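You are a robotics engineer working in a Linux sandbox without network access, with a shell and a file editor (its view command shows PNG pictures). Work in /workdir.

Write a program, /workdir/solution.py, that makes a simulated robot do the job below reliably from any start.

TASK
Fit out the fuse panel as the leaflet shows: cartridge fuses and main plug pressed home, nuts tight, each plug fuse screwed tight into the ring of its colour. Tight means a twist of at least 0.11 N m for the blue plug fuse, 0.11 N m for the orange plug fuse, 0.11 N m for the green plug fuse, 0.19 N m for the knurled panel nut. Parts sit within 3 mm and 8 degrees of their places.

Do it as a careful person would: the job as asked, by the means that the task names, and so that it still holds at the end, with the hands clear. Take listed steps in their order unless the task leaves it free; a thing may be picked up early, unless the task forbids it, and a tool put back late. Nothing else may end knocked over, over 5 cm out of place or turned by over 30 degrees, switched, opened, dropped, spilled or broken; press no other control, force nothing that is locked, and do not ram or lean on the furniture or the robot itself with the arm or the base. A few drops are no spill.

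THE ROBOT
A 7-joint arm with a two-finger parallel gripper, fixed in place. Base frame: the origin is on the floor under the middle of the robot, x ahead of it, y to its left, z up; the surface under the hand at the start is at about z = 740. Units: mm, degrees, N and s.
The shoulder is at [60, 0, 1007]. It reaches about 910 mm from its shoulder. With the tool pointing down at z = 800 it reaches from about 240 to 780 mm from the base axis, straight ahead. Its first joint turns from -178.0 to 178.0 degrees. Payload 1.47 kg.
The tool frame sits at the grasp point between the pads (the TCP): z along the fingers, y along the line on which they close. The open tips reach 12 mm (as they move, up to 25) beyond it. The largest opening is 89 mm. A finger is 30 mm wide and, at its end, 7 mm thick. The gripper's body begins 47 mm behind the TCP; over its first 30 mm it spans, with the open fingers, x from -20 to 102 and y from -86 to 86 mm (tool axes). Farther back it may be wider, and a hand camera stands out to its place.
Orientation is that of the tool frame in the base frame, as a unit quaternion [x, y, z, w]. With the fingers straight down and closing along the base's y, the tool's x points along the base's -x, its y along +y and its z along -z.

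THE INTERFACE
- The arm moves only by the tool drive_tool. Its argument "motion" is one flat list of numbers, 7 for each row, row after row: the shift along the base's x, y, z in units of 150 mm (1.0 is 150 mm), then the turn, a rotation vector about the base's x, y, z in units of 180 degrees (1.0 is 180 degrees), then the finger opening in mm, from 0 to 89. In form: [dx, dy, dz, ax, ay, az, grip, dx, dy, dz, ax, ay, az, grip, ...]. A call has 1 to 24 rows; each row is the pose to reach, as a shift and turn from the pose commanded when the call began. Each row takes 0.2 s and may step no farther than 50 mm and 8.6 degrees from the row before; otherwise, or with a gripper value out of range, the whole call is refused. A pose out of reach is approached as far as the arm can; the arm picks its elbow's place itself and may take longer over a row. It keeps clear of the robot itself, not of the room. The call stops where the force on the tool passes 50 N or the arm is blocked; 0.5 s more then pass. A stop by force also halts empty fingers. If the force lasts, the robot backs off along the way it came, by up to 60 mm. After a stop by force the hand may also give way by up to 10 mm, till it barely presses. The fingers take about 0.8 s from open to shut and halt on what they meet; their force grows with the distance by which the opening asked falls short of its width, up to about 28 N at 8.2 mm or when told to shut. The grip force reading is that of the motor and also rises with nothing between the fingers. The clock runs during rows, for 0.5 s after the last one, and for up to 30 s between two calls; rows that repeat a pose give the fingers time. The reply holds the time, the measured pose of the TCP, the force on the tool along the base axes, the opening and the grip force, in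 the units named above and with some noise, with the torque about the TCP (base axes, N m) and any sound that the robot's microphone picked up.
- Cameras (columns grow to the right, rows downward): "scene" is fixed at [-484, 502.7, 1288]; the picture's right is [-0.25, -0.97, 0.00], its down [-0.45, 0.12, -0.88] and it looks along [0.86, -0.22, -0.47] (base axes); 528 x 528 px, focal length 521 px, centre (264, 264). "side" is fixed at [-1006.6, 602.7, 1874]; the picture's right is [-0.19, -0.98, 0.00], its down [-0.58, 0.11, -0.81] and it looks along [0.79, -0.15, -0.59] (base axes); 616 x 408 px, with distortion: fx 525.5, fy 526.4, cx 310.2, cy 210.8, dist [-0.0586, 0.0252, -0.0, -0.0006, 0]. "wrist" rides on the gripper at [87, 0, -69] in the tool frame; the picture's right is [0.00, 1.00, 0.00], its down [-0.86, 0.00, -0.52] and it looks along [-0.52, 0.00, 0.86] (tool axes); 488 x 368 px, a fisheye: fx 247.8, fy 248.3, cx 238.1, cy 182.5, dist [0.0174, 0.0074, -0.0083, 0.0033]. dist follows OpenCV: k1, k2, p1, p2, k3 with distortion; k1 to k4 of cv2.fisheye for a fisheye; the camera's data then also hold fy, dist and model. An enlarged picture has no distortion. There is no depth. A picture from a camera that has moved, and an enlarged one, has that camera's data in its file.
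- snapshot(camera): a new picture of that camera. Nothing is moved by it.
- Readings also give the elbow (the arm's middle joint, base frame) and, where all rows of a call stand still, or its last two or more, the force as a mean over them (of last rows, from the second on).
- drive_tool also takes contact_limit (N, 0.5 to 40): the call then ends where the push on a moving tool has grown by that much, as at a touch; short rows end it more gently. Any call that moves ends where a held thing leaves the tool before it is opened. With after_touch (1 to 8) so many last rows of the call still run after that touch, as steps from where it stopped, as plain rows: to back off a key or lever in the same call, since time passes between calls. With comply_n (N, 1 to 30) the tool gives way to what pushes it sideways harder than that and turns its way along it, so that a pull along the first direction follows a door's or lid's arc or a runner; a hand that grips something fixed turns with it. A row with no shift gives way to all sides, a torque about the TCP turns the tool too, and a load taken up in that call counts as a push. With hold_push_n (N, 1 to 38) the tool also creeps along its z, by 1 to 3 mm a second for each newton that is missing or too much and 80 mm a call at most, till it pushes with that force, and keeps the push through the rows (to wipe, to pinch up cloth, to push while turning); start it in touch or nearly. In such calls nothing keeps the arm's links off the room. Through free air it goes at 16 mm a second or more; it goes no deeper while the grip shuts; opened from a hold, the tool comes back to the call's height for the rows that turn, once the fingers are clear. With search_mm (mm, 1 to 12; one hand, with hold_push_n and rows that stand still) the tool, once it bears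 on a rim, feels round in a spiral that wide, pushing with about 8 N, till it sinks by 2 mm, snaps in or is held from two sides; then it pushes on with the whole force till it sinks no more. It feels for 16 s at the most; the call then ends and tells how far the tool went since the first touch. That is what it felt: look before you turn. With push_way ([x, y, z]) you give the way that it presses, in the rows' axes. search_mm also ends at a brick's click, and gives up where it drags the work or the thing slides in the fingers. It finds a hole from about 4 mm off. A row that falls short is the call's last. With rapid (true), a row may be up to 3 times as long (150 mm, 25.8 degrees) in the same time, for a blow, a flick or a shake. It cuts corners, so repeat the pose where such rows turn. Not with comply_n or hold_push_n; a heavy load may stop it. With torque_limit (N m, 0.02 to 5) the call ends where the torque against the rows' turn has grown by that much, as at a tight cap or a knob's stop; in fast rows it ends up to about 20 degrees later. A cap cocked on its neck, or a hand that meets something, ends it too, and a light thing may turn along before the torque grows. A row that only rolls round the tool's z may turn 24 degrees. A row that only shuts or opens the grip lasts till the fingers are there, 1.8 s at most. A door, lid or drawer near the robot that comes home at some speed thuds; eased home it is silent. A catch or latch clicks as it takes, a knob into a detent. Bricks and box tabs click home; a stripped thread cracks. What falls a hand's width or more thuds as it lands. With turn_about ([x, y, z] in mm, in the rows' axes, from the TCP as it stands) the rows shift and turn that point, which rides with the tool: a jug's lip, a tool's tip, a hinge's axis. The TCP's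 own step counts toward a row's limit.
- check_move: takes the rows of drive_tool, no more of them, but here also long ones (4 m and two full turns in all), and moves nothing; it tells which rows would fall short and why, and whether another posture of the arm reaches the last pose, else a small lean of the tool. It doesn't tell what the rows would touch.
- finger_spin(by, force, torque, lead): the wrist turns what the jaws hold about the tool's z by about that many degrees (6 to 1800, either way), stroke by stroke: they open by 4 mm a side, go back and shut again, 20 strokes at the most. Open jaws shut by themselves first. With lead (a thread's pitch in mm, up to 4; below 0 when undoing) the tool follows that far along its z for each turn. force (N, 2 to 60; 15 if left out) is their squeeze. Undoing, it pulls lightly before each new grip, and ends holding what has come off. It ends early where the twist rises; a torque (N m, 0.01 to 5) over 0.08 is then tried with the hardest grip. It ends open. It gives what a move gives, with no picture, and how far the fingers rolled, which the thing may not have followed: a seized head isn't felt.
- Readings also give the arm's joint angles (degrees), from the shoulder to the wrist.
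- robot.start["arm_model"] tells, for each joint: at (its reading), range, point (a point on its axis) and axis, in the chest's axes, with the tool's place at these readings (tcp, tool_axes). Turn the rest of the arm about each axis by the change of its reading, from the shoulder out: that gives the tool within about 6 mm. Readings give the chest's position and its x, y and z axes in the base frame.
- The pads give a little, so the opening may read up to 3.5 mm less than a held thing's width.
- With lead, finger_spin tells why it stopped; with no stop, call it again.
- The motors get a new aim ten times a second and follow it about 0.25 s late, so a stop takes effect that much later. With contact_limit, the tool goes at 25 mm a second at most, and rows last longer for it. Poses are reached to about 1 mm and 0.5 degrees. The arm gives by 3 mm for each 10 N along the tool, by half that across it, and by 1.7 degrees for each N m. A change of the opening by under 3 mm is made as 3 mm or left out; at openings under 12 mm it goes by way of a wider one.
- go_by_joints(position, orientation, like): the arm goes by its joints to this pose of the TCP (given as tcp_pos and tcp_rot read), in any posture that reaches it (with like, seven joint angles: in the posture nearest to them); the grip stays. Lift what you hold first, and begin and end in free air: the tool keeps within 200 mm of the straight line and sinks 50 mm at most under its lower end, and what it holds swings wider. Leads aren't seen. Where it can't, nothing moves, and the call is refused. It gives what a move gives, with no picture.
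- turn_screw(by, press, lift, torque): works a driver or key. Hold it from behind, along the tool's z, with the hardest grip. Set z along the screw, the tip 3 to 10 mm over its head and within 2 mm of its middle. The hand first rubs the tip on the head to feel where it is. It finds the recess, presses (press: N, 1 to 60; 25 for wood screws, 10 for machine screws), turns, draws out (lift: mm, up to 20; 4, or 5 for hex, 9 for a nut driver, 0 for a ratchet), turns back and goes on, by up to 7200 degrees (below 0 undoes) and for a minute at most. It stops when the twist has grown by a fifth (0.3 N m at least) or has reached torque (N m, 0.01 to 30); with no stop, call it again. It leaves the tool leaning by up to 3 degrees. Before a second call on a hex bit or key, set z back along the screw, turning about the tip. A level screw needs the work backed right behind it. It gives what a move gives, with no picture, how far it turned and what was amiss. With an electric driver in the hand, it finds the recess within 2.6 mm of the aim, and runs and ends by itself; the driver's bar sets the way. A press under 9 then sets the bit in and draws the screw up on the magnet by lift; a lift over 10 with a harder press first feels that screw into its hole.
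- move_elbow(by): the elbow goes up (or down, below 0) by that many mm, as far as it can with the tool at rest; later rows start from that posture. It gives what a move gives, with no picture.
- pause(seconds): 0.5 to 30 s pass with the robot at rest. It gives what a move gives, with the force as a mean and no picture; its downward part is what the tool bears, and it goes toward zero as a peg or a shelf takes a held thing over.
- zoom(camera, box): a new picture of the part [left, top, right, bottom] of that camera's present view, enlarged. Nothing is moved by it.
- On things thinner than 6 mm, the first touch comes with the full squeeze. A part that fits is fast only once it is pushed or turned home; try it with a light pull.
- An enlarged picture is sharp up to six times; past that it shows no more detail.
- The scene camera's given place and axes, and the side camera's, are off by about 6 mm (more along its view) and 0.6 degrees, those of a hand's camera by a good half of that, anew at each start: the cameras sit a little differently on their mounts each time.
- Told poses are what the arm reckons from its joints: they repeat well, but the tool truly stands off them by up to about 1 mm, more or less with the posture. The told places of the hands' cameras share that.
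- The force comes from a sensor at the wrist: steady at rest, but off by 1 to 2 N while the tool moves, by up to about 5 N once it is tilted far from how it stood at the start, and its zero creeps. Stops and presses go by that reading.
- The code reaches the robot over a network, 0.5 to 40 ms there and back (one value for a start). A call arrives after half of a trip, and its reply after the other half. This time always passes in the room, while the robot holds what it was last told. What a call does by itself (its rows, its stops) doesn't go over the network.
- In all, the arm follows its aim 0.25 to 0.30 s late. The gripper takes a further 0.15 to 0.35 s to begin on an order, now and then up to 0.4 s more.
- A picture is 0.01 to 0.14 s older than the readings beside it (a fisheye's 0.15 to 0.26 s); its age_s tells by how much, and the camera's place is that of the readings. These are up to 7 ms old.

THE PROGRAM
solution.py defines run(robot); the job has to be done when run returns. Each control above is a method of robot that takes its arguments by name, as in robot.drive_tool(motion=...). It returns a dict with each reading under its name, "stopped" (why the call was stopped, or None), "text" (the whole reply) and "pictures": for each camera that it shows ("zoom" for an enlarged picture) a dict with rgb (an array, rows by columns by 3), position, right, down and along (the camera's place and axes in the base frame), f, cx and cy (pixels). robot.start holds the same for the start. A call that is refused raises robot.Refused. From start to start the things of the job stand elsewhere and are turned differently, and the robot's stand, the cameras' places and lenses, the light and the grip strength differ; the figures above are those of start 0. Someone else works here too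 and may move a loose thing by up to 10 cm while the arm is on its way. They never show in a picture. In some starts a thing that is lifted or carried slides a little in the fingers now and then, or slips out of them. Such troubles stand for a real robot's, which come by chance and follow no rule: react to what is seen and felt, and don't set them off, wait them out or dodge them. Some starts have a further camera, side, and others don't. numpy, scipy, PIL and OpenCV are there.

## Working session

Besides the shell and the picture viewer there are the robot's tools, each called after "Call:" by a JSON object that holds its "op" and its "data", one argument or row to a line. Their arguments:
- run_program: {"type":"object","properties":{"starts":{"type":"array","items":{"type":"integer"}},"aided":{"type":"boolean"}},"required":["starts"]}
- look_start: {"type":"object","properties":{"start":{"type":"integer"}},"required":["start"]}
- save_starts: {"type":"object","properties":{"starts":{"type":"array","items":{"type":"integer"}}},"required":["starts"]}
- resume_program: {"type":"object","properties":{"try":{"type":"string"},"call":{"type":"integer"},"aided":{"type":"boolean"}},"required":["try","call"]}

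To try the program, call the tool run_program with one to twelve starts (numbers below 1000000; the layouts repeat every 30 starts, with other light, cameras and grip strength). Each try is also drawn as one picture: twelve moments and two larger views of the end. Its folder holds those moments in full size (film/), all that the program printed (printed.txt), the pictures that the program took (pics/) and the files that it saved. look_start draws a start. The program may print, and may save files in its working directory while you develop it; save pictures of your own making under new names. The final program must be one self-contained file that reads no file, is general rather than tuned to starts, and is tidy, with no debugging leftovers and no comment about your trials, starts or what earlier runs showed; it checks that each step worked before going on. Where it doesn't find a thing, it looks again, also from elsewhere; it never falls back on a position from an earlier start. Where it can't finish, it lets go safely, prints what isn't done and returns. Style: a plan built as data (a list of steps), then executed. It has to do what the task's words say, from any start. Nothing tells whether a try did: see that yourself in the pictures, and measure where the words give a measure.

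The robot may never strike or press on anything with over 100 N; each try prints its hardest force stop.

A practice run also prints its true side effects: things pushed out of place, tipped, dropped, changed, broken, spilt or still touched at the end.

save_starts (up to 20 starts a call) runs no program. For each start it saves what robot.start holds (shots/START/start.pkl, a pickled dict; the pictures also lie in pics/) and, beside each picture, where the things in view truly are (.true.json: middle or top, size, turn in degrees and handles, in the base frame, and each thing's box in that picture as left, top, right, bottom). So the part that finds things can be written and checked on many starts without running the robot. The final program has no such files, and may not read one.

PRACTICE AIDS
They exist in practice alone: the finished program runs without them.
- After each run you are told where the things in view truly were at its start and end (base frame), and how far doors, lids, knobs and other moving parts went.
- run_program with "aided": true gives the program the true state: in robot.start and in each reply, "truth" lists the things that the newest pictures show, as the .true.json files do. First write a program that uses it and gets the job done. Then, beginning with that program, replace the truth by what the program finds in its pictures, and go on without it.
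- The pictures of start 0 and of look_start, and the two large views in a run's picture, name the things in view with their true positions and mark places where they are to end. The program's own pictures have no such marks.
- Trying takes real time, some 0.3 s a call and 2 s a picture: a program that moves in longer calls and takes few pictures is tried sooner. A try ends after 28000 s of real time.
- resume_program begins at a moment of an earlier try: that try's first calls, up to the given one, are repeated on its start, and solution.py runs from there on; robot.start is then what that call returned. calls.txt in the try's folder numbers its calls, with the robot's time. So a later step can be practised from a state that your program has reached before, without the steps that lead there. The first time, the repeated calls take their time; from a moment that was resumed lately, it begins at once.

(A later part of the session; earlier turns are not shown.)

```bash
cd /workdir; cat src/g_handling.py
```

```text
# ---------------------------------------------------------------- finding, taking and carrying parts

@dataclass(eq=False)
class Load:
    """What the hand carries, and its pose in the tool's frame."""
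    kind: Kind
    held: np.ndarray
    width: float
    origin: np.ndarray
    prospects: np.ndarray


@dataclass(eq=False)
class Push:
    """A fingertip's move on a cartridge that cannot be gripped where it lies."""
    start: np.ndarray
    tool: np.ndarray
    opening: float
    step: np.ndarray
    end: np.ndarray  # where it should leave the cartridge


def measure(kind, shape, guesses, views, limit, spread=(5, 5, 5, 12, 12, 12), axes=None):
    """A part's pose near one of the guesses, and how sure it is."""
    keep_measure(kind, shape, guesses, views, limit, spread, axes)  #DEV
    if kind is PANEL_COVER:
        pose, quality = refine(shape, guesses[0], views, spread, (limit * 0.6, 6, 4, 2, 1.2, 0.8, 0.6), axes=axes)
    else:
        pose, quality = recognise(shape, guesses, views, limit, spread, axes)
    draw(kind.name, views, shape, pose, kind is not PANEL_COVER)  #DEV
    return pose, quality


def rate(tools, widths, gap, terrain, cost):
    """Adds, to the cost of each tool pose (a row for each width), that of the crowding there."""
    cost = cost.copy()
    for width in set(widths):
        chosen = np.isfinite(cost) & (np.array(widths) == width)[:, None]
        cost[chosen] += terrain.crowding(tools[chosen], width, gap)
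    return cost


def cheapest(cost):
    return np.unravel_index(np.argmin(cost), cost.shape)


class Handler:
    """Looks over the bench, and takes, carries and sets down its parts."""

    RELEASE = 7.0  # by how much the fingers open to let go
    STANDOFF = 55.0
    DROP = 6.0  # how high over the bench a part may be let go
    POOR_GRIP = 560.0  # from this cost on, a cartridge had better be pushed to another place first

    def __init__(self, robot):
        self.arm = Arm(robot)
        self.camera = Camera(self.arm)
        self.bench = self.load = None
        self.surveys, self.bad_grips, self.past_pushes = 0, [], []

    # ---- getting about

    def hub(self):
        """The hand's pose high over the front of the work, with free air all round."""
        return from_stance(np.r_[carry(self.bench.panel, (-40, -170, 230)), 0, 0, np.clip(self.arm.stance[5], -90, 90)])

    def room(self, terrain, tools):
        if not self.load:
            return terrain.room(tools, max(self.arm.opening, self.arm.width), terrain.easy)
        return np.minimum(terrain.room(tools, self.load.width, terrain.easy),
                          terrain.above(terrain.easy, tools @ self.load.held, self.load.kind.cloud))

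    def raised(self, values, level, inward):
        """The stance with the hand and its load at least this high, and moved toward the hub."""
        tool = from_stance(values)
        points = carry(self.load.held, self.load.kind.points) if self.load else np.array([[0, 0, 25]])
        lift = max(0, BENCH + level - carry(tool, points)[:, 2].min())
        way = (self.hub()[:3, 3] - values[:3]) * (1, 1, 0)
        tool = shift(*UP * lift + unit(way) * min(inward, np.linalg.norm(way))) @ tool
        return np.r_[within_reach(from_stance(np.r_[tool[:3, 3], values[3:]]))[:3, 3], values[3:]]

    def route(self, goal):
        """The shortest of a few ways to the goal that keeps clear of everything."""
        terrain = self.bench.terrain()
        start, end = self.arm.stance, stance(goal)
        wanted = min(14, self.room(terrain, np.array([self.arm.aim, goal])).min()) - 1.5
        routes = []
        for level, inward in itertools.product((0, 55, 80, 130, 190), (0, 70, 160, 600)):
            routes.append([start, self.raised(start, level, 0), self.raised(start, level, inward),
                           self.raised(end, level, inward), self.raised(end, level, 0), end])
        for stops in sorted(routes, key=lambda stops: len(glide(stops))):
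            rows = np.array(glide(stops, 12))
            if self.room(terrain, rows).min() >= wanted and posture(rows)[0].max() < LONGEST_STRETCH:
                return glide(stops)
        raise Trouble('there is no clear way')

    def travel(self, goal, rest=1):
        arm = self.arm
        arm.raise_elbow()
        if arm.tangled:
            arm.drive(self.route(self.hub()))
            if arm.pose[2, 3] > BENCH + 170:
                arm.unwind(self.hub())
        if not arm.drive(self.route(goal) + [goal] * rest):
            raise Trouble(f'the arm did not get there ({arm.reply["stopped"] or "out of reach"})')
        if apart(arm.pose, goal) > 4.5:
            log('off aim', arm.pose[:3, 3] - goal[:3, 3])  #DEV
            arm.rest()
            arm.aim = arm.pose
            arm.reach(goal, 10, contact_limit=5)

    def withdraw(self):
        """Backs the hand away along its fingers, and lifts it."""
        goal = within_reach(shift(z=12) @ self.arm.pose @ shift(z=-32))
        if not self.arm.reach(goal, contact_limit=12) and self.arm.reply['stopped']:
            raise Trouble('the hand is caught')

    # ---- looking

    def begin(self):
        """Finds the work, takes the hand to a safe place over it and learns how its camera sits."""
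        arm, camera = self.arm, self.camera
        fixed = [View(picture, Eye(picture)) for name, picture in arm.reply['pictures'].items() if name != 'wrist']
        views = [camera.first] + fixed
        score, cover = find_cover_roughly(views)
        for turn in (70, 70, 70):
            log('cover roughly', score, cover[:3, 3], bearing(cover[:3, 0]))  #DEV
            if score > 0.15:
                break
            here = arm.stance
            drawn_in = np.r_[here[:3] - 0.15 * (here[:3] - SHOULDER) * (1, 1, 0), here[3:]]
            arm.drive(glide([here, drawn_in, drawn_in - np.sign(here[5]) * turn * np.eye(6)[5]]))
            score, cover = find_cover_roughly([camera.snapshot()] + fixed)
        if cover[:3, 1] @ outward(cover[:3, 3]) < 0:
            cover = cover @ spin(z=180)
        self.bench = bench = Bench(cover @ shift(0, 175, -3))
        here, end = arm.stance, stance(self.overhead(-40, -110))
        aside = np.r_[here[:3] + np.clip((end[:3] - here[:3]) * (1, 1, 0), -70, 70), here[3:]]
        over = np.r_[end[:2], max(here[2], end[2]), 0, 0, end[5]]
        arm.fingers(50)
        if not arm.drive(glide([here, aside, over])):
            raise Trouble('the arm could not leave its start')
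        if max(abs(arm.joints[2]), abs(arm.joints[4]) - 20) > 35:
            arm.unwind(arm.aim)
        arm.fingers(89)
        arm.drive(glide([arm.stance, end]) + [from_stance(end)] * 2)
        view = camera.snapshot()
        camera.eye.learn_wood(view.picture['rgb'].reshape(-1, 3))
        bench.search_panel([view], range(0, 360, 6))

    def overhead(self, x, y):
        """The pose in which the camera looks straight down on this place of the panel's frame."""
        tool = self.bench.panel @ spin(z=90) @ DOWN @ spin(y=31)
        return within_reach(self.camera.aimed_at(carry(self.bench.panel, (x, y, 0)), tool, 380))

    def sweep(self):
        """Pictures of the whole work place from above, taken from other spots each time."""
        aside, back = ((0, -80), (-45, -40), (25, -125))[self.surveys % 3]
        self.surveys += 1
        stations = [self.overhead(x + aside, back) for x in (-340, -200, -60, 80, 220)]
        if apart(self.arm.aim, stations[-1]) < apart(self.arm.aim, stations[0]):
            stations.reverse()
        self.arm.fingers(89)
        views = []
        for station in stations:
            self.travel(station)
            views.append(self.camera.snapshot())
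        return views

    def calibrate(self, views):
        bench, camera = self.bench, self.camera
        middle = carry(bench.panel, (-10, 0, 30))
        for turn, lean in ((0, 0), (90, 0), (90, 31), (180, 0)):
            tool = bench.panel @ spin(z=turn) @ DOWN @ spin(y=lean)
            self.travel(within_reach(camera.aimed_at(middle, tool, 240 + lean)), rest=2)
            views = views + [camera.close_up(middle, 130)]
        for _ in range(2):
            bench.panel, fit = calibrate(camera.eye, bench.panel_shape(), bench.panel, views)
        log('calibrated', fit, six(camera.eye.fix), bench.panel[:3, 3], bearing(bench.panel[:3, 0]))  #DEV
        if fit < 0.45:
            raise Trouble('the panel is not seen clearly')
        camera.calibrated = True

    def survey(self):
        """Learns anew where everything is."""
        bench = self.bench
        views = self.sweep()
        if not self.camera.calibrated:
            self.camera.eye.learn_wood(np.vstack([view.picture['rgb'].reshape(-1, 3) for view in views]))
            bench.search_panel(views, range(-9, 10, 3))
            bench.map_room(views)
            self.calibrate(views)
            bench.map_room(views)
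        for view in views:
            view.cover += bench.screens
        if all(kind is not PANEL_COVER for kind, _ in bench.fitted.values()):
            bench.find_cover(views)
        hidden = bench.cover is not None and bench.cover[2, 3] > BENCH + 10
        if not hidden and bench.follow_panel(views) is None:
            bench.search_panel(views, range(-30, 31, 4))
            bench.follow_panel(views)
        bench.map_things(views)
        bench.spot_parts(views)
        bench.map_spots(views)
        keep('survey', views, bench)  #DEV

    def look_at(self, point, radius, unlike=None):
        """A close picture of the point, from another side than the view `unlike`."""
        arm, terrain, around = self.arm, self.bench.terrain(), self.bench.terrain(but=point)
        across = np.cross(outward(point), UP)
        tools = np.array([
            self.camera.aimed_at(point, spin(*across * lean) @ spin(z=yaw) @ DOWN, distance + 0.5 * radius)
            for lean in (0, 15, 30, 42) for yaw in range(0, 360, 20) for distance in (170, 235)])
        eyes = (tools @ self.camera.mount)[:, :3, 3]
        moves = np.array([stance(tool) for tool in tools]) - arm.stance
        cost = (strain(tools) + np.linalg.norm(moves * (0.05, 0.05, 0.05, 0.2, 0.2, 0.2), axis=1)
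                + 60 * ramp(angle(eyes - point, UP), 38, 65) + 0.05 * np.linalg.norm(eyes - point, axis=1))
        if unlike is not None:
            cost += 100 * ramp(angle(eyes - point, unlike.pose[:3, 3] - point), 36, 10)
        for index, eye in enumerate(eyes):
            sight = point + np.outer(range(30, 160, 6), unit(eye - point))
            cost[index] += 60 * (around.above(around.close, np.eye(4), sight)[0] < 4)
        cost[terrain.room(tools, 70, terrain.easy) < 15] = np.inf
        if not np.isfinite(cost.min()):
            raise Trouble('there is no place to look from')
        arm.fingers(70)
        self.travel(tools[np.argmin(cost)], rest=2)
        return self.camera.close_up(point, radius)

    def examine(self, kind, point):
        """The pose of a part of this kind near the point, from two pictures; None if there is none."""
        views, pose = [], None
        for limit, enough in ((24, 0.3), (10, 0.5)):
            views.append(self.look_at(point, kind.radius + limit + 8, *views))
            known = [] if pose is None else [pose]
            for tried in (kind.usual, kind.usual + kind.others):
                pose, quality = measure(kind, kind.shape, known + [shift(*point) @ turn for turn in tried], views, limit)
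                if quality > 0.75:
                    break
            log('examine', kind.name, quality, report(self, kind, pose))  #DEV
            if quality < enough:
                return None
            point = pose[:3, 3]
        sunk = np.clip(BENCH - carry(pose, kind.points)[:, 2].min(), 0, 1.2)
        return kind.tidy(shift(z=sunk) @ pose)

    def examine_cover(self, pose):
        first = self.look_at(pose[:3, 3], 150)
        views = [first, self.look_at(pose[:3, 3], 150, first)]
        pose, fit = measure(PANEL_COVER, COVER, [pose], views, 15, (5, 5, 4, 2, 2, 3))
        log('examine cover', fit, report(self, PANEL_COVER, pose))  #DEV
        return (pose if fit > 0.55 else None), views

    def comb(self, kind, field, terrain):
        """Searches a part of the panel closely, since a part that lies there shows poorly from afar."""
        bench, view, found = self.bench, self.look_at(field[:3, 3], 90), []
        for point in carry(field, slab((-27, 27), (-45, 0, 45), (0,))):
            place = shift(*terrain.rest_point(point, kind))
            pose, quality = measure(kind, kind.shape, [place @ turn for turn in kind.usual + kind.others], [view], 36)
            log('  combed', quality, report(self, kind, pose))  #DEV
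            if quality > 0.45 and not bench.is_fitted(pose[:3, 3]):
                found.append((quality, pose[:3, 3]))
        return [point for _, point in sorted(found, key=lambda entry: -entry[0])]

    def likely_places(self, kind):
        """Where to look for a part: first near where it was lost, then wherever else it may be."""
        bench, terrain = self.bench, self.bench.terrain()
        sightings = sorted((seen for seen in bench.sightings if seen.kind is kind), key=lambda seen: -seen.contrast)
        for close in (True, False):
            chosen = [seen for seen in sightings if near(seen.point, bench.lost, 80) == close][:3]
            yield from (terrain.rest_point(seen.point, kind) for seen in chosen
                        if seen.contrast > 0.4 * chosen[0].contrast)
            for field in (bench.panel @ shift(x, 0, COVER_TOP) for x in (-110, 0, 110)):
                if near(field[:3, 3], bench.lost, 80) == close:
                    yield from (point for point in self.comb(kind, field, terrain) if not near(point, bench.barren, 4))

    def locate(self, kind):
        """The pose of a loose part of this kind."""
        bench = self.bench
        if kind is PANEL_COVER:
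            bench.cover = None if bench.cover is None else self.examine_cover(bench.cover)[0]
            if bench.cover is None:
                raise Trouble('the cover is not to be seen')
            return bench.cover
        for point in self.likely_places(kind):
            try:
                pose = self.examine(kind, point)
            except Trouble:
                if self.arm.reply['stopped']:
                    raise
                pose = None
            bench.sightings = [seen for seen in bench.sightings if seen.kind is not kind or not near(seen.point, [point], 5)]
            if pose is not None and not bench.is_fitted(pose[:3, 3]):
                bench.sightings.append(Sighting(kind, pose[:3, 3], 2.0))
                return pose
            bench.barren.append(point)
        raise Trouble(f'the {kind.name} is not where it was seen')

    # ---- taking hold

    def seat_costs(self, kind, holds, widths, seat, terrain):
        """For each way of holding (the tool in the part's frame) and each twin: the tool at the seat, and its cost."""
        tools = seat @ np.array(kind.twins)[None] @ np.array(holds)[:, None]
        _, roll, lean, _ = posture(tools)
        cost = strain(shift(z=kind.entry + 3) @ tools) + (0.1 * roll if len(kind.twins) > 2 else 0)
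        cost[lean > kind.lean] = np.inf
        return tools, rate(shift(z=kind.inside) @ tools, widths, self.RELEASE, terrain, cost)

    def prospects(self, kind, seat, terrain):
        """What it costs to take a part, by each of its grips, to its seat (first row) and to each of its rests."""
        rows = [self.seat_costs(kind, kind.holds, kind.widths, seat, terrain)[1].min(axis=1)]
        for rank, tilt in enumerate(kind.rests):
            tools = shift(z=self.DROP) @ kind.resting(tilt)[None] @ kind.holds[:, None]
            lean = angle(tools[..., :3, 2], -UP)
            cost = np.where(lean < MOST_LEAN - 1, 150 + 150 * rank + 0.5 * lean, np.inf)
            rows.append(rate(tools, kind.widths, self.RELEASE, BARE_FLOOR, cost).min(axis=1))
        return np.array(rows)

    def choose_grip(self, kind, pose, onward, terrain):
        """The best grip on a part, given what each grip will cost from there on: its cost, tool, width and gap."""
        widths, tools = kind.widths, pose @ np.array(kind.twins)[None] @ kind.holds[:, None]
        cost = ((onward + [grip.cost for grip in kind.grips])[:, None] + 90 * np.abs(tools[..., 2, 1])
                + (strain(tools) + strain(tools @ shift(z=-self.STANDOFF))) / 2
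                + 0.03 * np.abs(posture(tools)[1] - self.arm.stance[5]))
        for tool in self.bad_grips:
            if apart(tool, pose) < 45:
                cost += 70 * ramp(np.sum(tools[..., :3, :3] * tool[:3, :3], axis=(-2, -1)), 2.2, 3)
        gaps, penalties = (16, 8, 6, 5), (0, 16, 60, 120)
        cost = np.array([rate(tools, widths, gap, terrain, cost + penalty) for gap, penalty in zip(gaps, penalties)])
        checked = set()
        while (best := cheapest(cost)) not in checked:
            checked.add(best)
            gap, grip, twin = best
            cost[best] += terrain.grazing(tools[grip, twin], widths[grip] + gaps[gap])
        gap, grip, twin = best
        log('grip', 'cost', cost.min(), 'onward', onward[grip], 'width', widths[grip], 'gap', gaps[gap], 'pitch', angle(kind.holds[grip][:3, 2], -UP), 'posture', np.array(posture(tools[grip, twin])))  #DEV
        return cost.min(), tools[grip, twin], widths[grip], gaps[gap]

    def push_options(self, pose, start, sideways, onward, terrain):
        """Pushes of a cartridge along the x of `start`, each a little longer than the last: (cost, push)."""
        tools, openings, cost = pushes(sideways)
        lowest = min(0, terrain.above(terrain.bare, pose, CARTRIDGE_CORE)[0]) - 1
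        ratings = [self.POOR_GRIP]
        for way in range(0, 17 if sideways else 101, 4):
            step = start[:3, 0] * way * (2 if sideways else 1)
            passing, place = shift(*step) @ start @ tools, shift(*start[:3, 0] * way) @ pose
            awkward = strain(passing) + strain(shift(z=30) @ passing)
            for opening in (0, STRADDLE):
                tight = terrain.room(passing, opening, terrain.tight) < 0.8
                caught = terrain.room(passing, opening, terrain.bare) < 0.8
                cost = cost + (openings == opening) * np.where(caught | np.isinf(awkward), 1e6, 8 * tight)
            blocked = terrain.above(terrain.bare, place, CARTRIDGE_CORE)[0] < lowest
            if cost.min() > 1e6 or (blocked and way > 8):
                return
            if way >= 8:
                grip = np.inf if blocked else self.choose_grip(CARTRIDGE_FUSE, place, onward, terrain)[0]
                ratings.append(min(grip, self.POOR_GRIP))
                best = np.argmin(cost + awkward / 2)
                yield (np.mean(ratings[-2:]) + 100 * blocked + cost[best] / 2,
                       Push(start, start @ tools[best], openings[best], step, place[:3, 3]))

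    def choose_push(self, pose, onward, terrain):
        """The push that best takes a cartridge in the case toward a place where it can be gripped, or None."""
        panel, options = self.bench.panel, []
        ends = carry(inverse(panel) @ pose, ((0, 0, -25), (0, 0, 25)))
        along_wall = 40 < abs(ends[:, 1].mean()) < 60 and np.ptp(ends[:, 0]) > 40
        goal = carry(panel, (CLEARING, ends[:, 1].mean(), 0) if along_wall else (CLIPS[0][0], 0, 0))
        axis = pose[:3, 2] if not along_wall else panel[:3, 0] * np.sign(panel[:3, 0] @ pose[:3, 2])
        for turn, along in ((0, -25), (180, 25), (90, 0), (270, 0)):
            start = shift(*carry(pose, (0, 0, along))) @ spin(z=bearing(axis) + turn)
            repeats = sum(apart(start, past) < 8 and past[:3, 0] @ start[:3, 0] > 0.7 for past in self.past_pushes)
            options += [(cost + 150 * repeats + 6 * np.hypot(*(push.end - goal)[:2]), push)
                        for cost, push in self.push_options(pose, start, along == 0, onward, terrain)]
        return min(options, key=lambda option: option[0])[1] if options else None

    def draw_out(self, push):
        arm, tool = self.arm, push.tool
        log('draw out', push.opening, self.bench.panel[:3, :3].T @ push.step, self.bench.panel[:3, :3].T @ tool[:3, 2], self.bench.panel[:3, :3].T @ tool[:3, 0], carry(inverse(tool), push.start[:3, 3]))  #DEV
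        self.past_pushes.append(push.start)
        self.bad_grips.clear()
        arm.fingers(push.opening)
        self.travel(within_reach(shift(z=45) @ tool), rest=0)
        arm.reach(shift(z=8) @ tool, 6, contact_limit=4)
        unloaded = arm.force
        arm.reach(shift(z=-3) @ tool, 1.5, contact_limit=3)
        log('  touched', carry(inverse(tool), arm.pose[:3, 3]))  #DEV
        if apart(arm.pose, tool) < 3.5:
            arm.reach(shift(*push.step - 2 * UP) @ arm.bear(1, unloaded), 3, contact_limit=9)
            log('  drawn', carry(inverse(shift(*push.step) @ tool), arm.pose[:3, 3]), arm.force - unloaded)  #DEV
        arm.reach(shift(z=25) @ arm.pose, 10)
        self.bench.lost.append(push.end)

    def close_on(self, tool, width):
        """Moves the open fingers in to this pose, feeling for anything in the way, and shuts them."""
        arm = self.arm
        if arm.reach(tool @ shift(z=-22), 12, contact_limit=5) and arm.reach(tool @ shift(z=-7), 3, contact_limit=4):
            arm.reach(tool, 1.5, contact_limit=4)
        if apart(arm.pose, tool) > 2.5:
            raise Trouble('the fingers met something')
        self.shut_on(width)

    def shut_on(self, width):
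        self.arm.fingers(0)
        if not self.arm.spans(width):
            raise Trouble('the fingers did not close on the part')

    def pick(self, kind, pose, seat):
        arm, terrain = self.arm, self.bench.terrain(but=pose[:3, 3])
        prospects = self.prospects(kind, seat, terrain)
        cost, tool, width, gap = self.choose_grip(kind, pose, prospects.min(axis=0), terrain)
        doubtful = kind is CARTRIDGE_FUSE and cost > self.POOR_GRIP
        push = self.choose_push(pose, prospects.min(axis=0), terrain) if doubtful else None
        if push:
            self.draw_out(push)
        if push or np.isinf(cost):
            raise Trouble(f'the {kind.name} cannot be gripped where it lies')
        self.bad_grips.append(tool)
        arm.fingers(width + gap)
        self.travel(tool @ shift(z=-self.STANDOFF), rest=2)
        view = self.camera.close_up(pose[:3, 3], kind.radius + 14)
        again, quality = measure(kind, kind.shape, [pose], [view], 10, (3, 3, 0.25, 1, 1, 3))
        log('hover', quality, again[:3, 3] - pose[:3, 3])  #DEV
        if quality < 0.45 or apart(again, pose) > 5:
            raise Trouble(f'the {kind.name} has moved')
        again = frame(again[:3, 3], pose[:3, :3]) if kind.round else again
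        self.close_on(again @ inverse(pose) @ tool, width)
        held = inverse(arm.pose) @ again
        anchor = carry(inverse(tool) @ pose, (0, 0, 0))
        self.load = Load(kind, shift(y=anchor[1] - held[1, 3]) @ held, width, again, prospects)
        self.bench.forget(pose[:3, 3])
        if kind is PANEL_COVER:
            self.bench.cover = None
            self.bench.sightings = [seen for seen in self.bench.sightings if not within_outline(seen.point, pose)]
        if not arm.reach(within_reach(shift(z=36) @ arm.pose), 12, contact_limit=9) or not arm.spans(width):
            raise Trouble(f'the {kind.name} did not come up well')
        self.bad_grips.pop()

    def check_load(self):
        """Sees how the load sits in the fingers."""
        arm, load = self.arm, self.load
        if not arm.holding:
            raise Trouble(f'the {load.kind.name} has slipped out')
        if not arm.spans(load.width):  # it has slid so far that the fingers are on a narrower piece of it
            load.held, load.width = shift(z=12) @ load.held, arm.width
        kind, expected = load.kind, arm.pose @ load.held
        view = self.camera.close_up(expected[:3, 3], kind.radius + 12)
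        pivot, level = arm.pose @ shift(z=18), spin(z=bearing(arm.pose[:3, 1]) - 90)
        steady, loose = (0.8, 0.7, 3, 1.5, 4, 2), (2, 1, 5, 3, 15, 4)
        found = [refine(kind.shape, expected, [view], steady, stacked=kind is not PANEL_COVER, axes=level)]
        for pitches, spread in (([0], steady), (range(-40, 41, 10), loose)):
            guesses = [pivot @ spin(y=pitch) @ inverse(pivot) @ expected for pitch in sorted(pitches, key=abs)]
            pose, quality = measure(kind, kind.shape, guesses, [view], 10, spread, level)
            log('in hand', kind.name, quality, found[0][1], six(inverse(pivot) @ (kind.nearest(expected, pose)) @ inverse(expected) @ pivot), 'held', (inverse(arm.pose) @ pose)[:3, 3], report(self, kind, pose))  #DEV
            found.append((pose, quality))
            if quality > 0.6 and apart(pose, expected) < 2:
                break
        pose, quality = max(found, key=lambda entry: entry[1] - 0.025 * min(apart(entry[0], expected), 6))
        if quality < 0.25:
            raise Trouble(f'the {kind.name} is not seen in the hand')
        load.held = inverse(arm.pose) @ kind.nearest(expected, pose)

    # ---- letting go

    def let_go(self):
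        self.load = None
        if self.arm.opening == 0:
            self.arm.fingers(self.arm.width + self.RELEASE)
        self.withdraw()

    def bare_spots(self, terrain):
        """Places on the bench with room for the load, near where it came from and well within reach."""
        origin, panel = self.load.origin, self.bench.panel
        if self.load.kind is PANEL_COVER:
            level = shift(*origin[:2, 3], panel[2, 3]) @ spin(z=bearing(origin[:3, 0]))
            return np.array([level if origin[2, 3] < BENCH + 10 else panel @ shift(y=-175)])
        spots, wood = map(np.array, zip(*self.bench.spots))
        taken = terrain.above(terrain.easy, spots, lathe((0, 0), (15, 0), (30, 0), (45, 0), sides=12)) < -1
        way, stretch = (np.linalg.norm(spots[:, :3, 3] - at, axis=1) for at in (origin[:3, 3], SHOULDER))
        spots = spots[np.argsort(way + 5 * np.maximum(0, stretch - 630) + 600 * (1 - wood) + 1e4 * taken)[:40:3]]
        return np.array([spot @ spin(z=heading) for spot in spots for heading in range(0, 360, 30)])

    def next_grip_cost(self, rank, places, terrain):
        """How hard it would be to get further with the load, once it lies at these places in this rest."""
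        kind = self.load.kind
        useful = np.isfinite(self.load.prospects[:rank + 1]).any(axis=0)
        tools, widths = kind.resting(kind.rests[rank])[None] @ kind.holds[useful, None], kind.widths[useful]
        lean = angle(tools[..., :3, 2], -UP) + 200 * np.abs(tools[..., 2, 1])
        ease = rate(tools, widths, 8, BARE_FLOOR, np.where(lean < MOST_LEAN, lean / 5, np.inf))
        grip, twin = np.unravel_index(np.argsort(ease, axis=None)[:8], ease.shape)
        tools = places[None] @ tools[grip, twin, None]
        cost = strain(tools) + strain(tools @ shift(z=-self.STANDOFF)) + ease[grip, twin, None]
        return rate(tools, widths[grip], 8, terrain, cost).min(axis=0, initial=150)

    def resting_place(self):
        """The tool's pose that sets the load down where it can best be taken up again."""
        load, terrain = self.load, self.bench.terrain()
        places = self.bare_spots(terrain)
        for rank, tilt in enumerate(load.kind.rests):
            tools = places[:, None] @ load.kind.resting(tilt)[None] @ inverse(load.held)
            cost = (strain(shift(z=25) @ tools) + 0.05 * np.abs(posture(tools)[1] - self.arm.stance[5])
                    + 0.03 * np.linalg.norm(tools[..., :3, 3] - self.arm.pose[:3, 3], axis=-1))
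            if np.isfinite(cost).any():
                cost += self.next_grip_cost(rank, places, terrain)[:, None]
                cost = rate(shift(z=self.DROP) @ tools, [load.width] * len(tools), self.RELEASE, terrain, cost)
            if np.isfinite(cost).any():
                log('rest', tilt, cost.min())  #DEV
                return tools[cheapest(cost)]
        raise Trouble(f'there is no place to set the {load.kind.name} down')

    def set_down(self):
        arm, load = self.arm, self.load
        self.travel(shift(z=28) @ self.resting_place(), rest=2)
        self.check_load()
        tool = self.resting_place()
        self.travel(shift(z=22) @ tool, rest=0)
        arm.reach(shift(z=5) @ tool, 6, contact_limit=4)
        arm.reach(shift(z=-4) @ tool, 1.3, contact_limit=3)
        pose = arm.pose @ load.held
        log('set down', report(self, load.kind, pose))  #DEV
        self.let_go()
        if load.kind is PANEL_COVER:
            self.bench.cover = pose
        else:
            self.bench.sightings.append(Sighting(load.kind, pose[:3, 3], 2.0))

    def free_hand(self):
        """Ends with an empty hand, clear of the work, whatever it was doing."""
        arm = self.arm
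        arm.rest()
        if self.load and arm.holding:
            try:
                arm.reach(within_reach(shift(z=25) @ arm.pose), 10, contact_limit=9)
                self.set_down()
                return
            except Trouble as trouble:
                print(f'  while setting it down: {trouble}')
                if arm.holding:
                    arm.reach(shift(z=-150) @ arm.pose, 3, contact_limit=3)
        if self.load:
            self.bench.lost.append((arm.pose @ self.load.held)[:3, 3])
        self.let_go()
```

```bash
cd /workdir; ls runs/034_start100 | head -100; grep -n "hover\|drawn\|d0" runs/034_start100/log.txt | head -40; cat src/z_dev.py
```

```text
calls.txt
d001_49_panel.jpg
d003_63_fuse.jpg
d004_68_fuse.jpg
d005_74_fuse.jpg
d006_85_fuse.jpg
d007_85_panel.jpg
d008_114_panel.jpg
d009_114_fuse.jpg
d010_116_fuse.jpg
d011_120_fuse.jpg
d012_120_fuse.jpg
d013_127_fuse.jpg
d014_155_panel.jpg
d016_170_panel.jpg
d017_170_fuse.jpg
d018_172_fuse.jpg
d019_176_fuse.jpg
d020_183_fuse.jpg
d021_201_panel.jpg
d023_217_panel.jpg
d024_217_fuse.jpg
d025_219_fuse.jpg
d026_223_fuse.jpg
d027_230_fuse.jpg
d028_247_panel.jpg
d030_263_panel.jpg
d031_263_fuse.jpg
d032_266_fuse.jpg
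d033_271_fuse.jpg
d034_278_fuse.jpg
d035_295_panel.jpg
d037_310_panel.jpg
d038_310_fuse.jpg
d039_312_fuse.jpg
d040_316_fuse.jpg
d041_322_fuse.jpg
d042_334_fuse.jpg
d043_344_fuse.jpg
d044_348_fuse.jpg
d045_352_fuse.jpg
d046_364_fuse.jpg
d047_364_panel.jpg
d048_392_panel.jpg
d049_392_fuse.jpg
d050_398_cover.jpg
d051_404_cover.jpg
d052_415_cover.jpg
d053_432_cover.jpg
d054_432_panel.jpg
d055_435_nut.jpg
d056_438_nut.jpg
d057_443_nut.jpg
d058_454_nut.jpg
d059_454_nut.jpg
d060_454_panel.jpg
d061_594_panel.jpg
d062_594_nut.jpg
d063_596_nut.jpg
d064_599_nut.jpg
d065_604_nut.jpg
d066_616_nut.jpg
d067_616_panel.jpg
d068_764_panel.jpg
d069_764_nut.jpg
d070_769_fuse.jpg
d071_773_fuse.jpg
d072_780_fuse.jpg
d073_793_fuse.jpg
d074_793_panel.jpg
d075_860_panel.jpg
d076_860_fuse.jpg
d077_865_fuse.jpg
d078_869_fuse.jpg
d079_873_fuse.jpg
d080_887_fuse.jpg
d081_887_panel.jpg
d082_954_panel.jpg
d083_954_fuse.jpg
d084_959_fuse.jpg
d085_965_fuse.jpg
d086_969_fuse.jpg
d087_985_fuse.jpg
d088_985_panel.jpg
d089_1056_panel.jpg
d090_1056_fuse.jpg
d091_1060_fuse.jpg
d092_1064_fuse.jpg
d093_1068_fuse.jpg
d094_1083_fuse.jpg
d095_1083_panel.jpg
d096_1138_panel.jpg
d097_1138_fuse.jpg
d098_1143_plug.jpg
d099_1147_plug.jpg
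d100_1153_plug.jpg
d101_1165_plug.jpg
d102_1165_panel.jpg
d103_1197_panel.jpg
d104_1197_plug.jpg
18:74/116 hover 0.98 [-0.13  0.02 -0.39]
32:127/185 hover 0.98 [-0.03 -0.11 -0.38]
47:183/263 hover 0.00 [ 0.25 -0.07 -0.  ]
61:230/325 hover 0.00 [ 0.23  0.22 -0.  ]
75:278/384 hover 0.00 [ 0.14 -0.1  -0.  ]
89:322/440 hover 0.91 [-0.07  0.44  0.  ]
97:352/478 hover 0.94 [ 0.06 -0.06 -0.38]
110:404/545 hover 0.91 [ 0.28  0.33 -0.06]
121:443/597 hover 0.96 [-0.   -0.21 -0.  ]
152:604/941 hover 0.91 [-0.26 -0.19 -0.01]
184:780/1265 hover 0.98 [-0.23  0.06 -0.47]
204:873/1424 hover 0.91 [-0.36  0.12 -0.  ]
224:969/1564 hover 0.89 [ 0.05 -0.16 -0.  ]
246:1068/1695 hover 0.94 [ 0.01 -0.05 -0.  ]
265:1153/1785 hover 0.91 [ 0.2  -0.51  0.  ]


# ---------------------------------------------------------------- development only
import builtins, pickle, time, os, json
np.set_printoptions(precision=2, suppress=True, linewidth=200)
_dev = dict(log=None, trace=None, arm=None, n=0, t0=time.time(), truth={}, on=False)


def log(*a):
    s = ' '.join(f'{v:.2f}' if isinstance(v, (float, np.floating)) else str(v) for v in a)
    if not _dev['on']:
        if _dev.get('say'): builtins.print(s)
        return
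    t = _dev['arm'].reply['t']
    for f in (_dev['log'], _dev['trace']): builtins.print(f'{t:.0f}/{time.time() - _dev["t0"]:.0f}', s, file=f, flush=True)


def print(*a):
    builtins.print(*a)
    if _dev['on']: log('>>', *a)


def six(pose):
    return np.r_[pose[:3, 3], turn_between(np.eye(4), pose)]


def trace(arm, rows, last, limits):
    if not _dev['on']: return
    r = arm.reply; known = ('t', 'tcp_pos', 'tcp_rot', 'contact_force', 'moment', 'width', 'grasp_force', 'joint angles', 'elbow', 'chest position', 'chest axes', "joints allow a turn about the tool's z of")
    extra = [l for l in r['text'].split('\n') if l.split(':')[0] not in known and not l.startswith('truth')]
    builtins.print('   ', r['t'], len(rows), limits or '', 'p', arm.pose[:3, 3], 'lag', last[:3, 3] - arm.pose[:3, 3], 'F', r['contact_force'], 'Mz', r['moment'][2], 'w', r['width'], 'q', np.round(r['joint angles']).astype(int), extra, file=_dev['trace'], flush=True)
    odd = [l for l in extra if not l.startswith(('mean force', 'stops so far')) and 'as much as was asked' not in l and limits != 'elbow']
    if odd: log('      !', odd)


def draw(tag, views, shape, pose, stacked=False):
    if not _dev['on']: return
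    ims = []
    for view in views[:5]:
        z = 2 if view.fisheye else 1
        im = np.ascontiguousarray(cv2.resize(view.picture['rgb'][:, :, ::-1], None, fx=z, fy=z, interpolation=cv2.INTER_CUBIC))
        m = edge_marks(view, ordered(shape, pose, view, stacked), pose, 0.7)
        for u, w in zip((view.project(carry(pose, m[:, :3])) + .5) * z - .5, m[:, 7]): cv2.circle(im, (int(u[0] * 16), int(u[1] * 16)), 14, (0, 255, 0) if w > .2 else (255, 0, 255), -1, cv2.LINE_AA, 4)
        ims.append(im)
    h = max(i.shape[0] for i in ims); _dev['n'] += 1
    cv2.imwrite(f'd{_dev["n"]:03d}_{_dev["arm"].reply["t"]:.0f}_{tag.split()[-1]}.jpg', np.hstack([np.pad(i, ((0, h - i.shape[0]), (0, 0), (0, 0))) for i in ims]), [1, 85])


def keep(tag, views, bench, *more):
    if not _dev['on']: return
    _dev['n'] += 1
    pickle.dump(dict(views=[(v.picture, v.cover) for v in views], fix=views[0].eye.fix, wood=views[0].eye.wood, panel=bench.panel, fitted={k: (v[0].name, v[1]) for k, v in bench.fitted.items()}, more=more), open(f'k{_dev["n"]:03d}_{tag}.pkl', 'wb'))


def keep_measure(kind, shape, guesses, views, limit, spread, axes):
    if not _dev['on']: return
    vs = [({**v.picture, 'rgb': cv2.imencode('.png', v.picture['rgb'])[1]}, v.cover) for v in views]
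    pickle.dump(dict(kind=kind.name, shape=shape, guesses=guesses, views=vs, limit=limit, spread=spread, axes=axes, fix=views[0].eye.fix, wood=views[0].eye.wood, truth=_dev['truth']), open(f'm{_dev["n"] + 1:03d}.pkl', 'wb'))


def report(handler, kind, pose):
    s = f'at {carry(inverse(handler.bench.panel), pose[:3, 3]).round(1)} tilt {angle(pose[:3, 2], UP):.1f}'
    name = {'nut': 'knurled panel nut', 'cover': 'panel cover'}.get(kind.name, kind.name)
    c = carry(pose, (0, 0, 11.3)) if kind is PANEL_COVER else pose[:3, 3]
    T = [t for t in _dev['truth'] if t['name'] == name]
    if T:
        t = min(T, key=lambda t: np.linalg.norm(c - t['centre'])); s += f' err {(c - t["centre"]).round(1)} t{t.get("tilt")}'
    return s


def prepare(fitter, steps):
    _dev.update(on=True, log=open('log.txt', 'w'), trace=open('trace.txt', 'w'), arm=fitter.arm, t0=time.time())
    call = fitter.arm.call

    def spy(control, **kw):
        r = call(control, **kw)
        if 'truth' in r and r.get('pictures'): _dev['truth'] = r['truth']
        if control in ('zoom', 'snapshot'):
            p = list(r['pictures'].values())[0]; a = fitter.arm
            builtins.print('    pic', control, 'cam-reading', np.array(p['position']) - (a.pose @ fitter.camera.mount)[:3, 3], file=_dev['trace'], flush=True)
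        return r
    fitter.arm.call = spy
    drops = json.load(open('/workdir/dev/drops.json')).get(','.join(f'{v:.0f}' for v in fitter.arm.robot.start['tcp_pos']), []) if os.path.exists('/workdir/dev/drops.json') else []
    plan = json.load(open('/workdir/dev/drops.json')).get('*', {})
    rng = np.random.default_rng(int(fitter.arm.robot.start['pictures']['wrist']['rgb'].sum()) + plan.get('seed', 0))
    drops += [[title, rng.uniform(a, b)] for title, a, b in plan.get('drops', [])]
    if 'pick' in plan: drops += plan['pick'][int(os.getcwd().split('start')[-1].split('/')[0]) % len(plan['pick'])] if 'start' in os.getcwd() else plan['pick'][int(rng.integers(len(plan['pick'])))]
    if 'only' in plan: steps = [s for s in steps if s.title in plan['only']]
    if plan.get('resume'):
        attempt = fitter.attempt; fitter.attempt = lambda step, again: attempt(step, True)
    if 'board' in plan:
        begin = fitter.begin
        def spy_begin():
            begin(); x, y, yaw = plan['board']; fitter.bench.things['board'] = (BOARD, shift(x, y, BENCH) @ spin(z=yaw))
        fitter.begin = spy_begin
    if 'fail' in plan:
        feel_in = fitter.feel_in
        def spy_feel(step, goal):
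            if plan['fail'].get(step.title, 0) > 0:
                plan['fail'][step.title] -= 1; return False
            return feel_in(step, goal)
        fitter.feel_in = spy_feel
    if 'attempts' in plan: fitter.ATTEMPTS = plan['attempts']
    log('drops', drops, os.getcwd())
    insert, travel, now = fitter.insert, fitter.travel, {}

    def spy_insert(step):
        now['title'] = step.title
        return insert(step)

    def spy_travel(goal, rest=1):
        title, arm = now.pop('title', None), fitter.arm
        hit = [d for d in drops if d[0] == title]
        if not hit: return travel(goal, rest)
        if len(hit[0]) > 2:
            drops.remove(hit[0]); x, y, z, yaw = hit[0][1:]; load = fitter.load
            at = fitter.bench.panel @ shift(x, y, z) @ spin(z=yaw) @ inverse(shift(*PLAN[[s.title for s in PLAN].index(title)].seat[:3, 3])) @ PLAN[[s.title for s in PLAN].index(title)].seat
            tool = load.kind.nearest(goal @ load.held, at) @ inverse(load.held)
            travel(shift(z=20) @ tool); arm.reach(tool, 3, contact_limit=3); arm.rest()
            log('TEST DROP', report(fitter, load.kind, arm.pose @ load.held))
            arm.fingers(arm.width + 6); arm.reach(shift(z=25) @ arm.pose); arm.fingers(0)
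            raise Trouble('test drop')
        drops.remove(hit[0]); arm.raise_elbow(); rows = fitter.route(goal)
        run = np.r_[0, np.cumsum([apart(a, b) for a, b in zip(rows, rows[1:])])]
        left = [np.hypot(*(r - goal)[:2, 3]) for r in rows]; hit[0][1] = min(hit[0][1], left[0] - 1)
        n = next(i for i, d in enumerate(left) if d <= hit[0][1])
        share = (left[n - 1] - hit[0][1]) / max(left[n - 1] - left[n], 1e-6) if n else 1
        part = line(rows[n - 1], rows[n], 2) if n else [rows[0]]
        arm.drive(rows[:n] + [part[min(len(part) - 1, int(share * len(part)))]] * 2)
        log('TEST DROP', report(fitter, fitter.load.kind, arm.pose @ fitter.load.held))
        arm.fingers(arm.width + 12); arm.fingers(0)
        raise Trouble('test drop')
    fitter.insert, fitter.travel = spy_insert, spy_travel
    return steps
```

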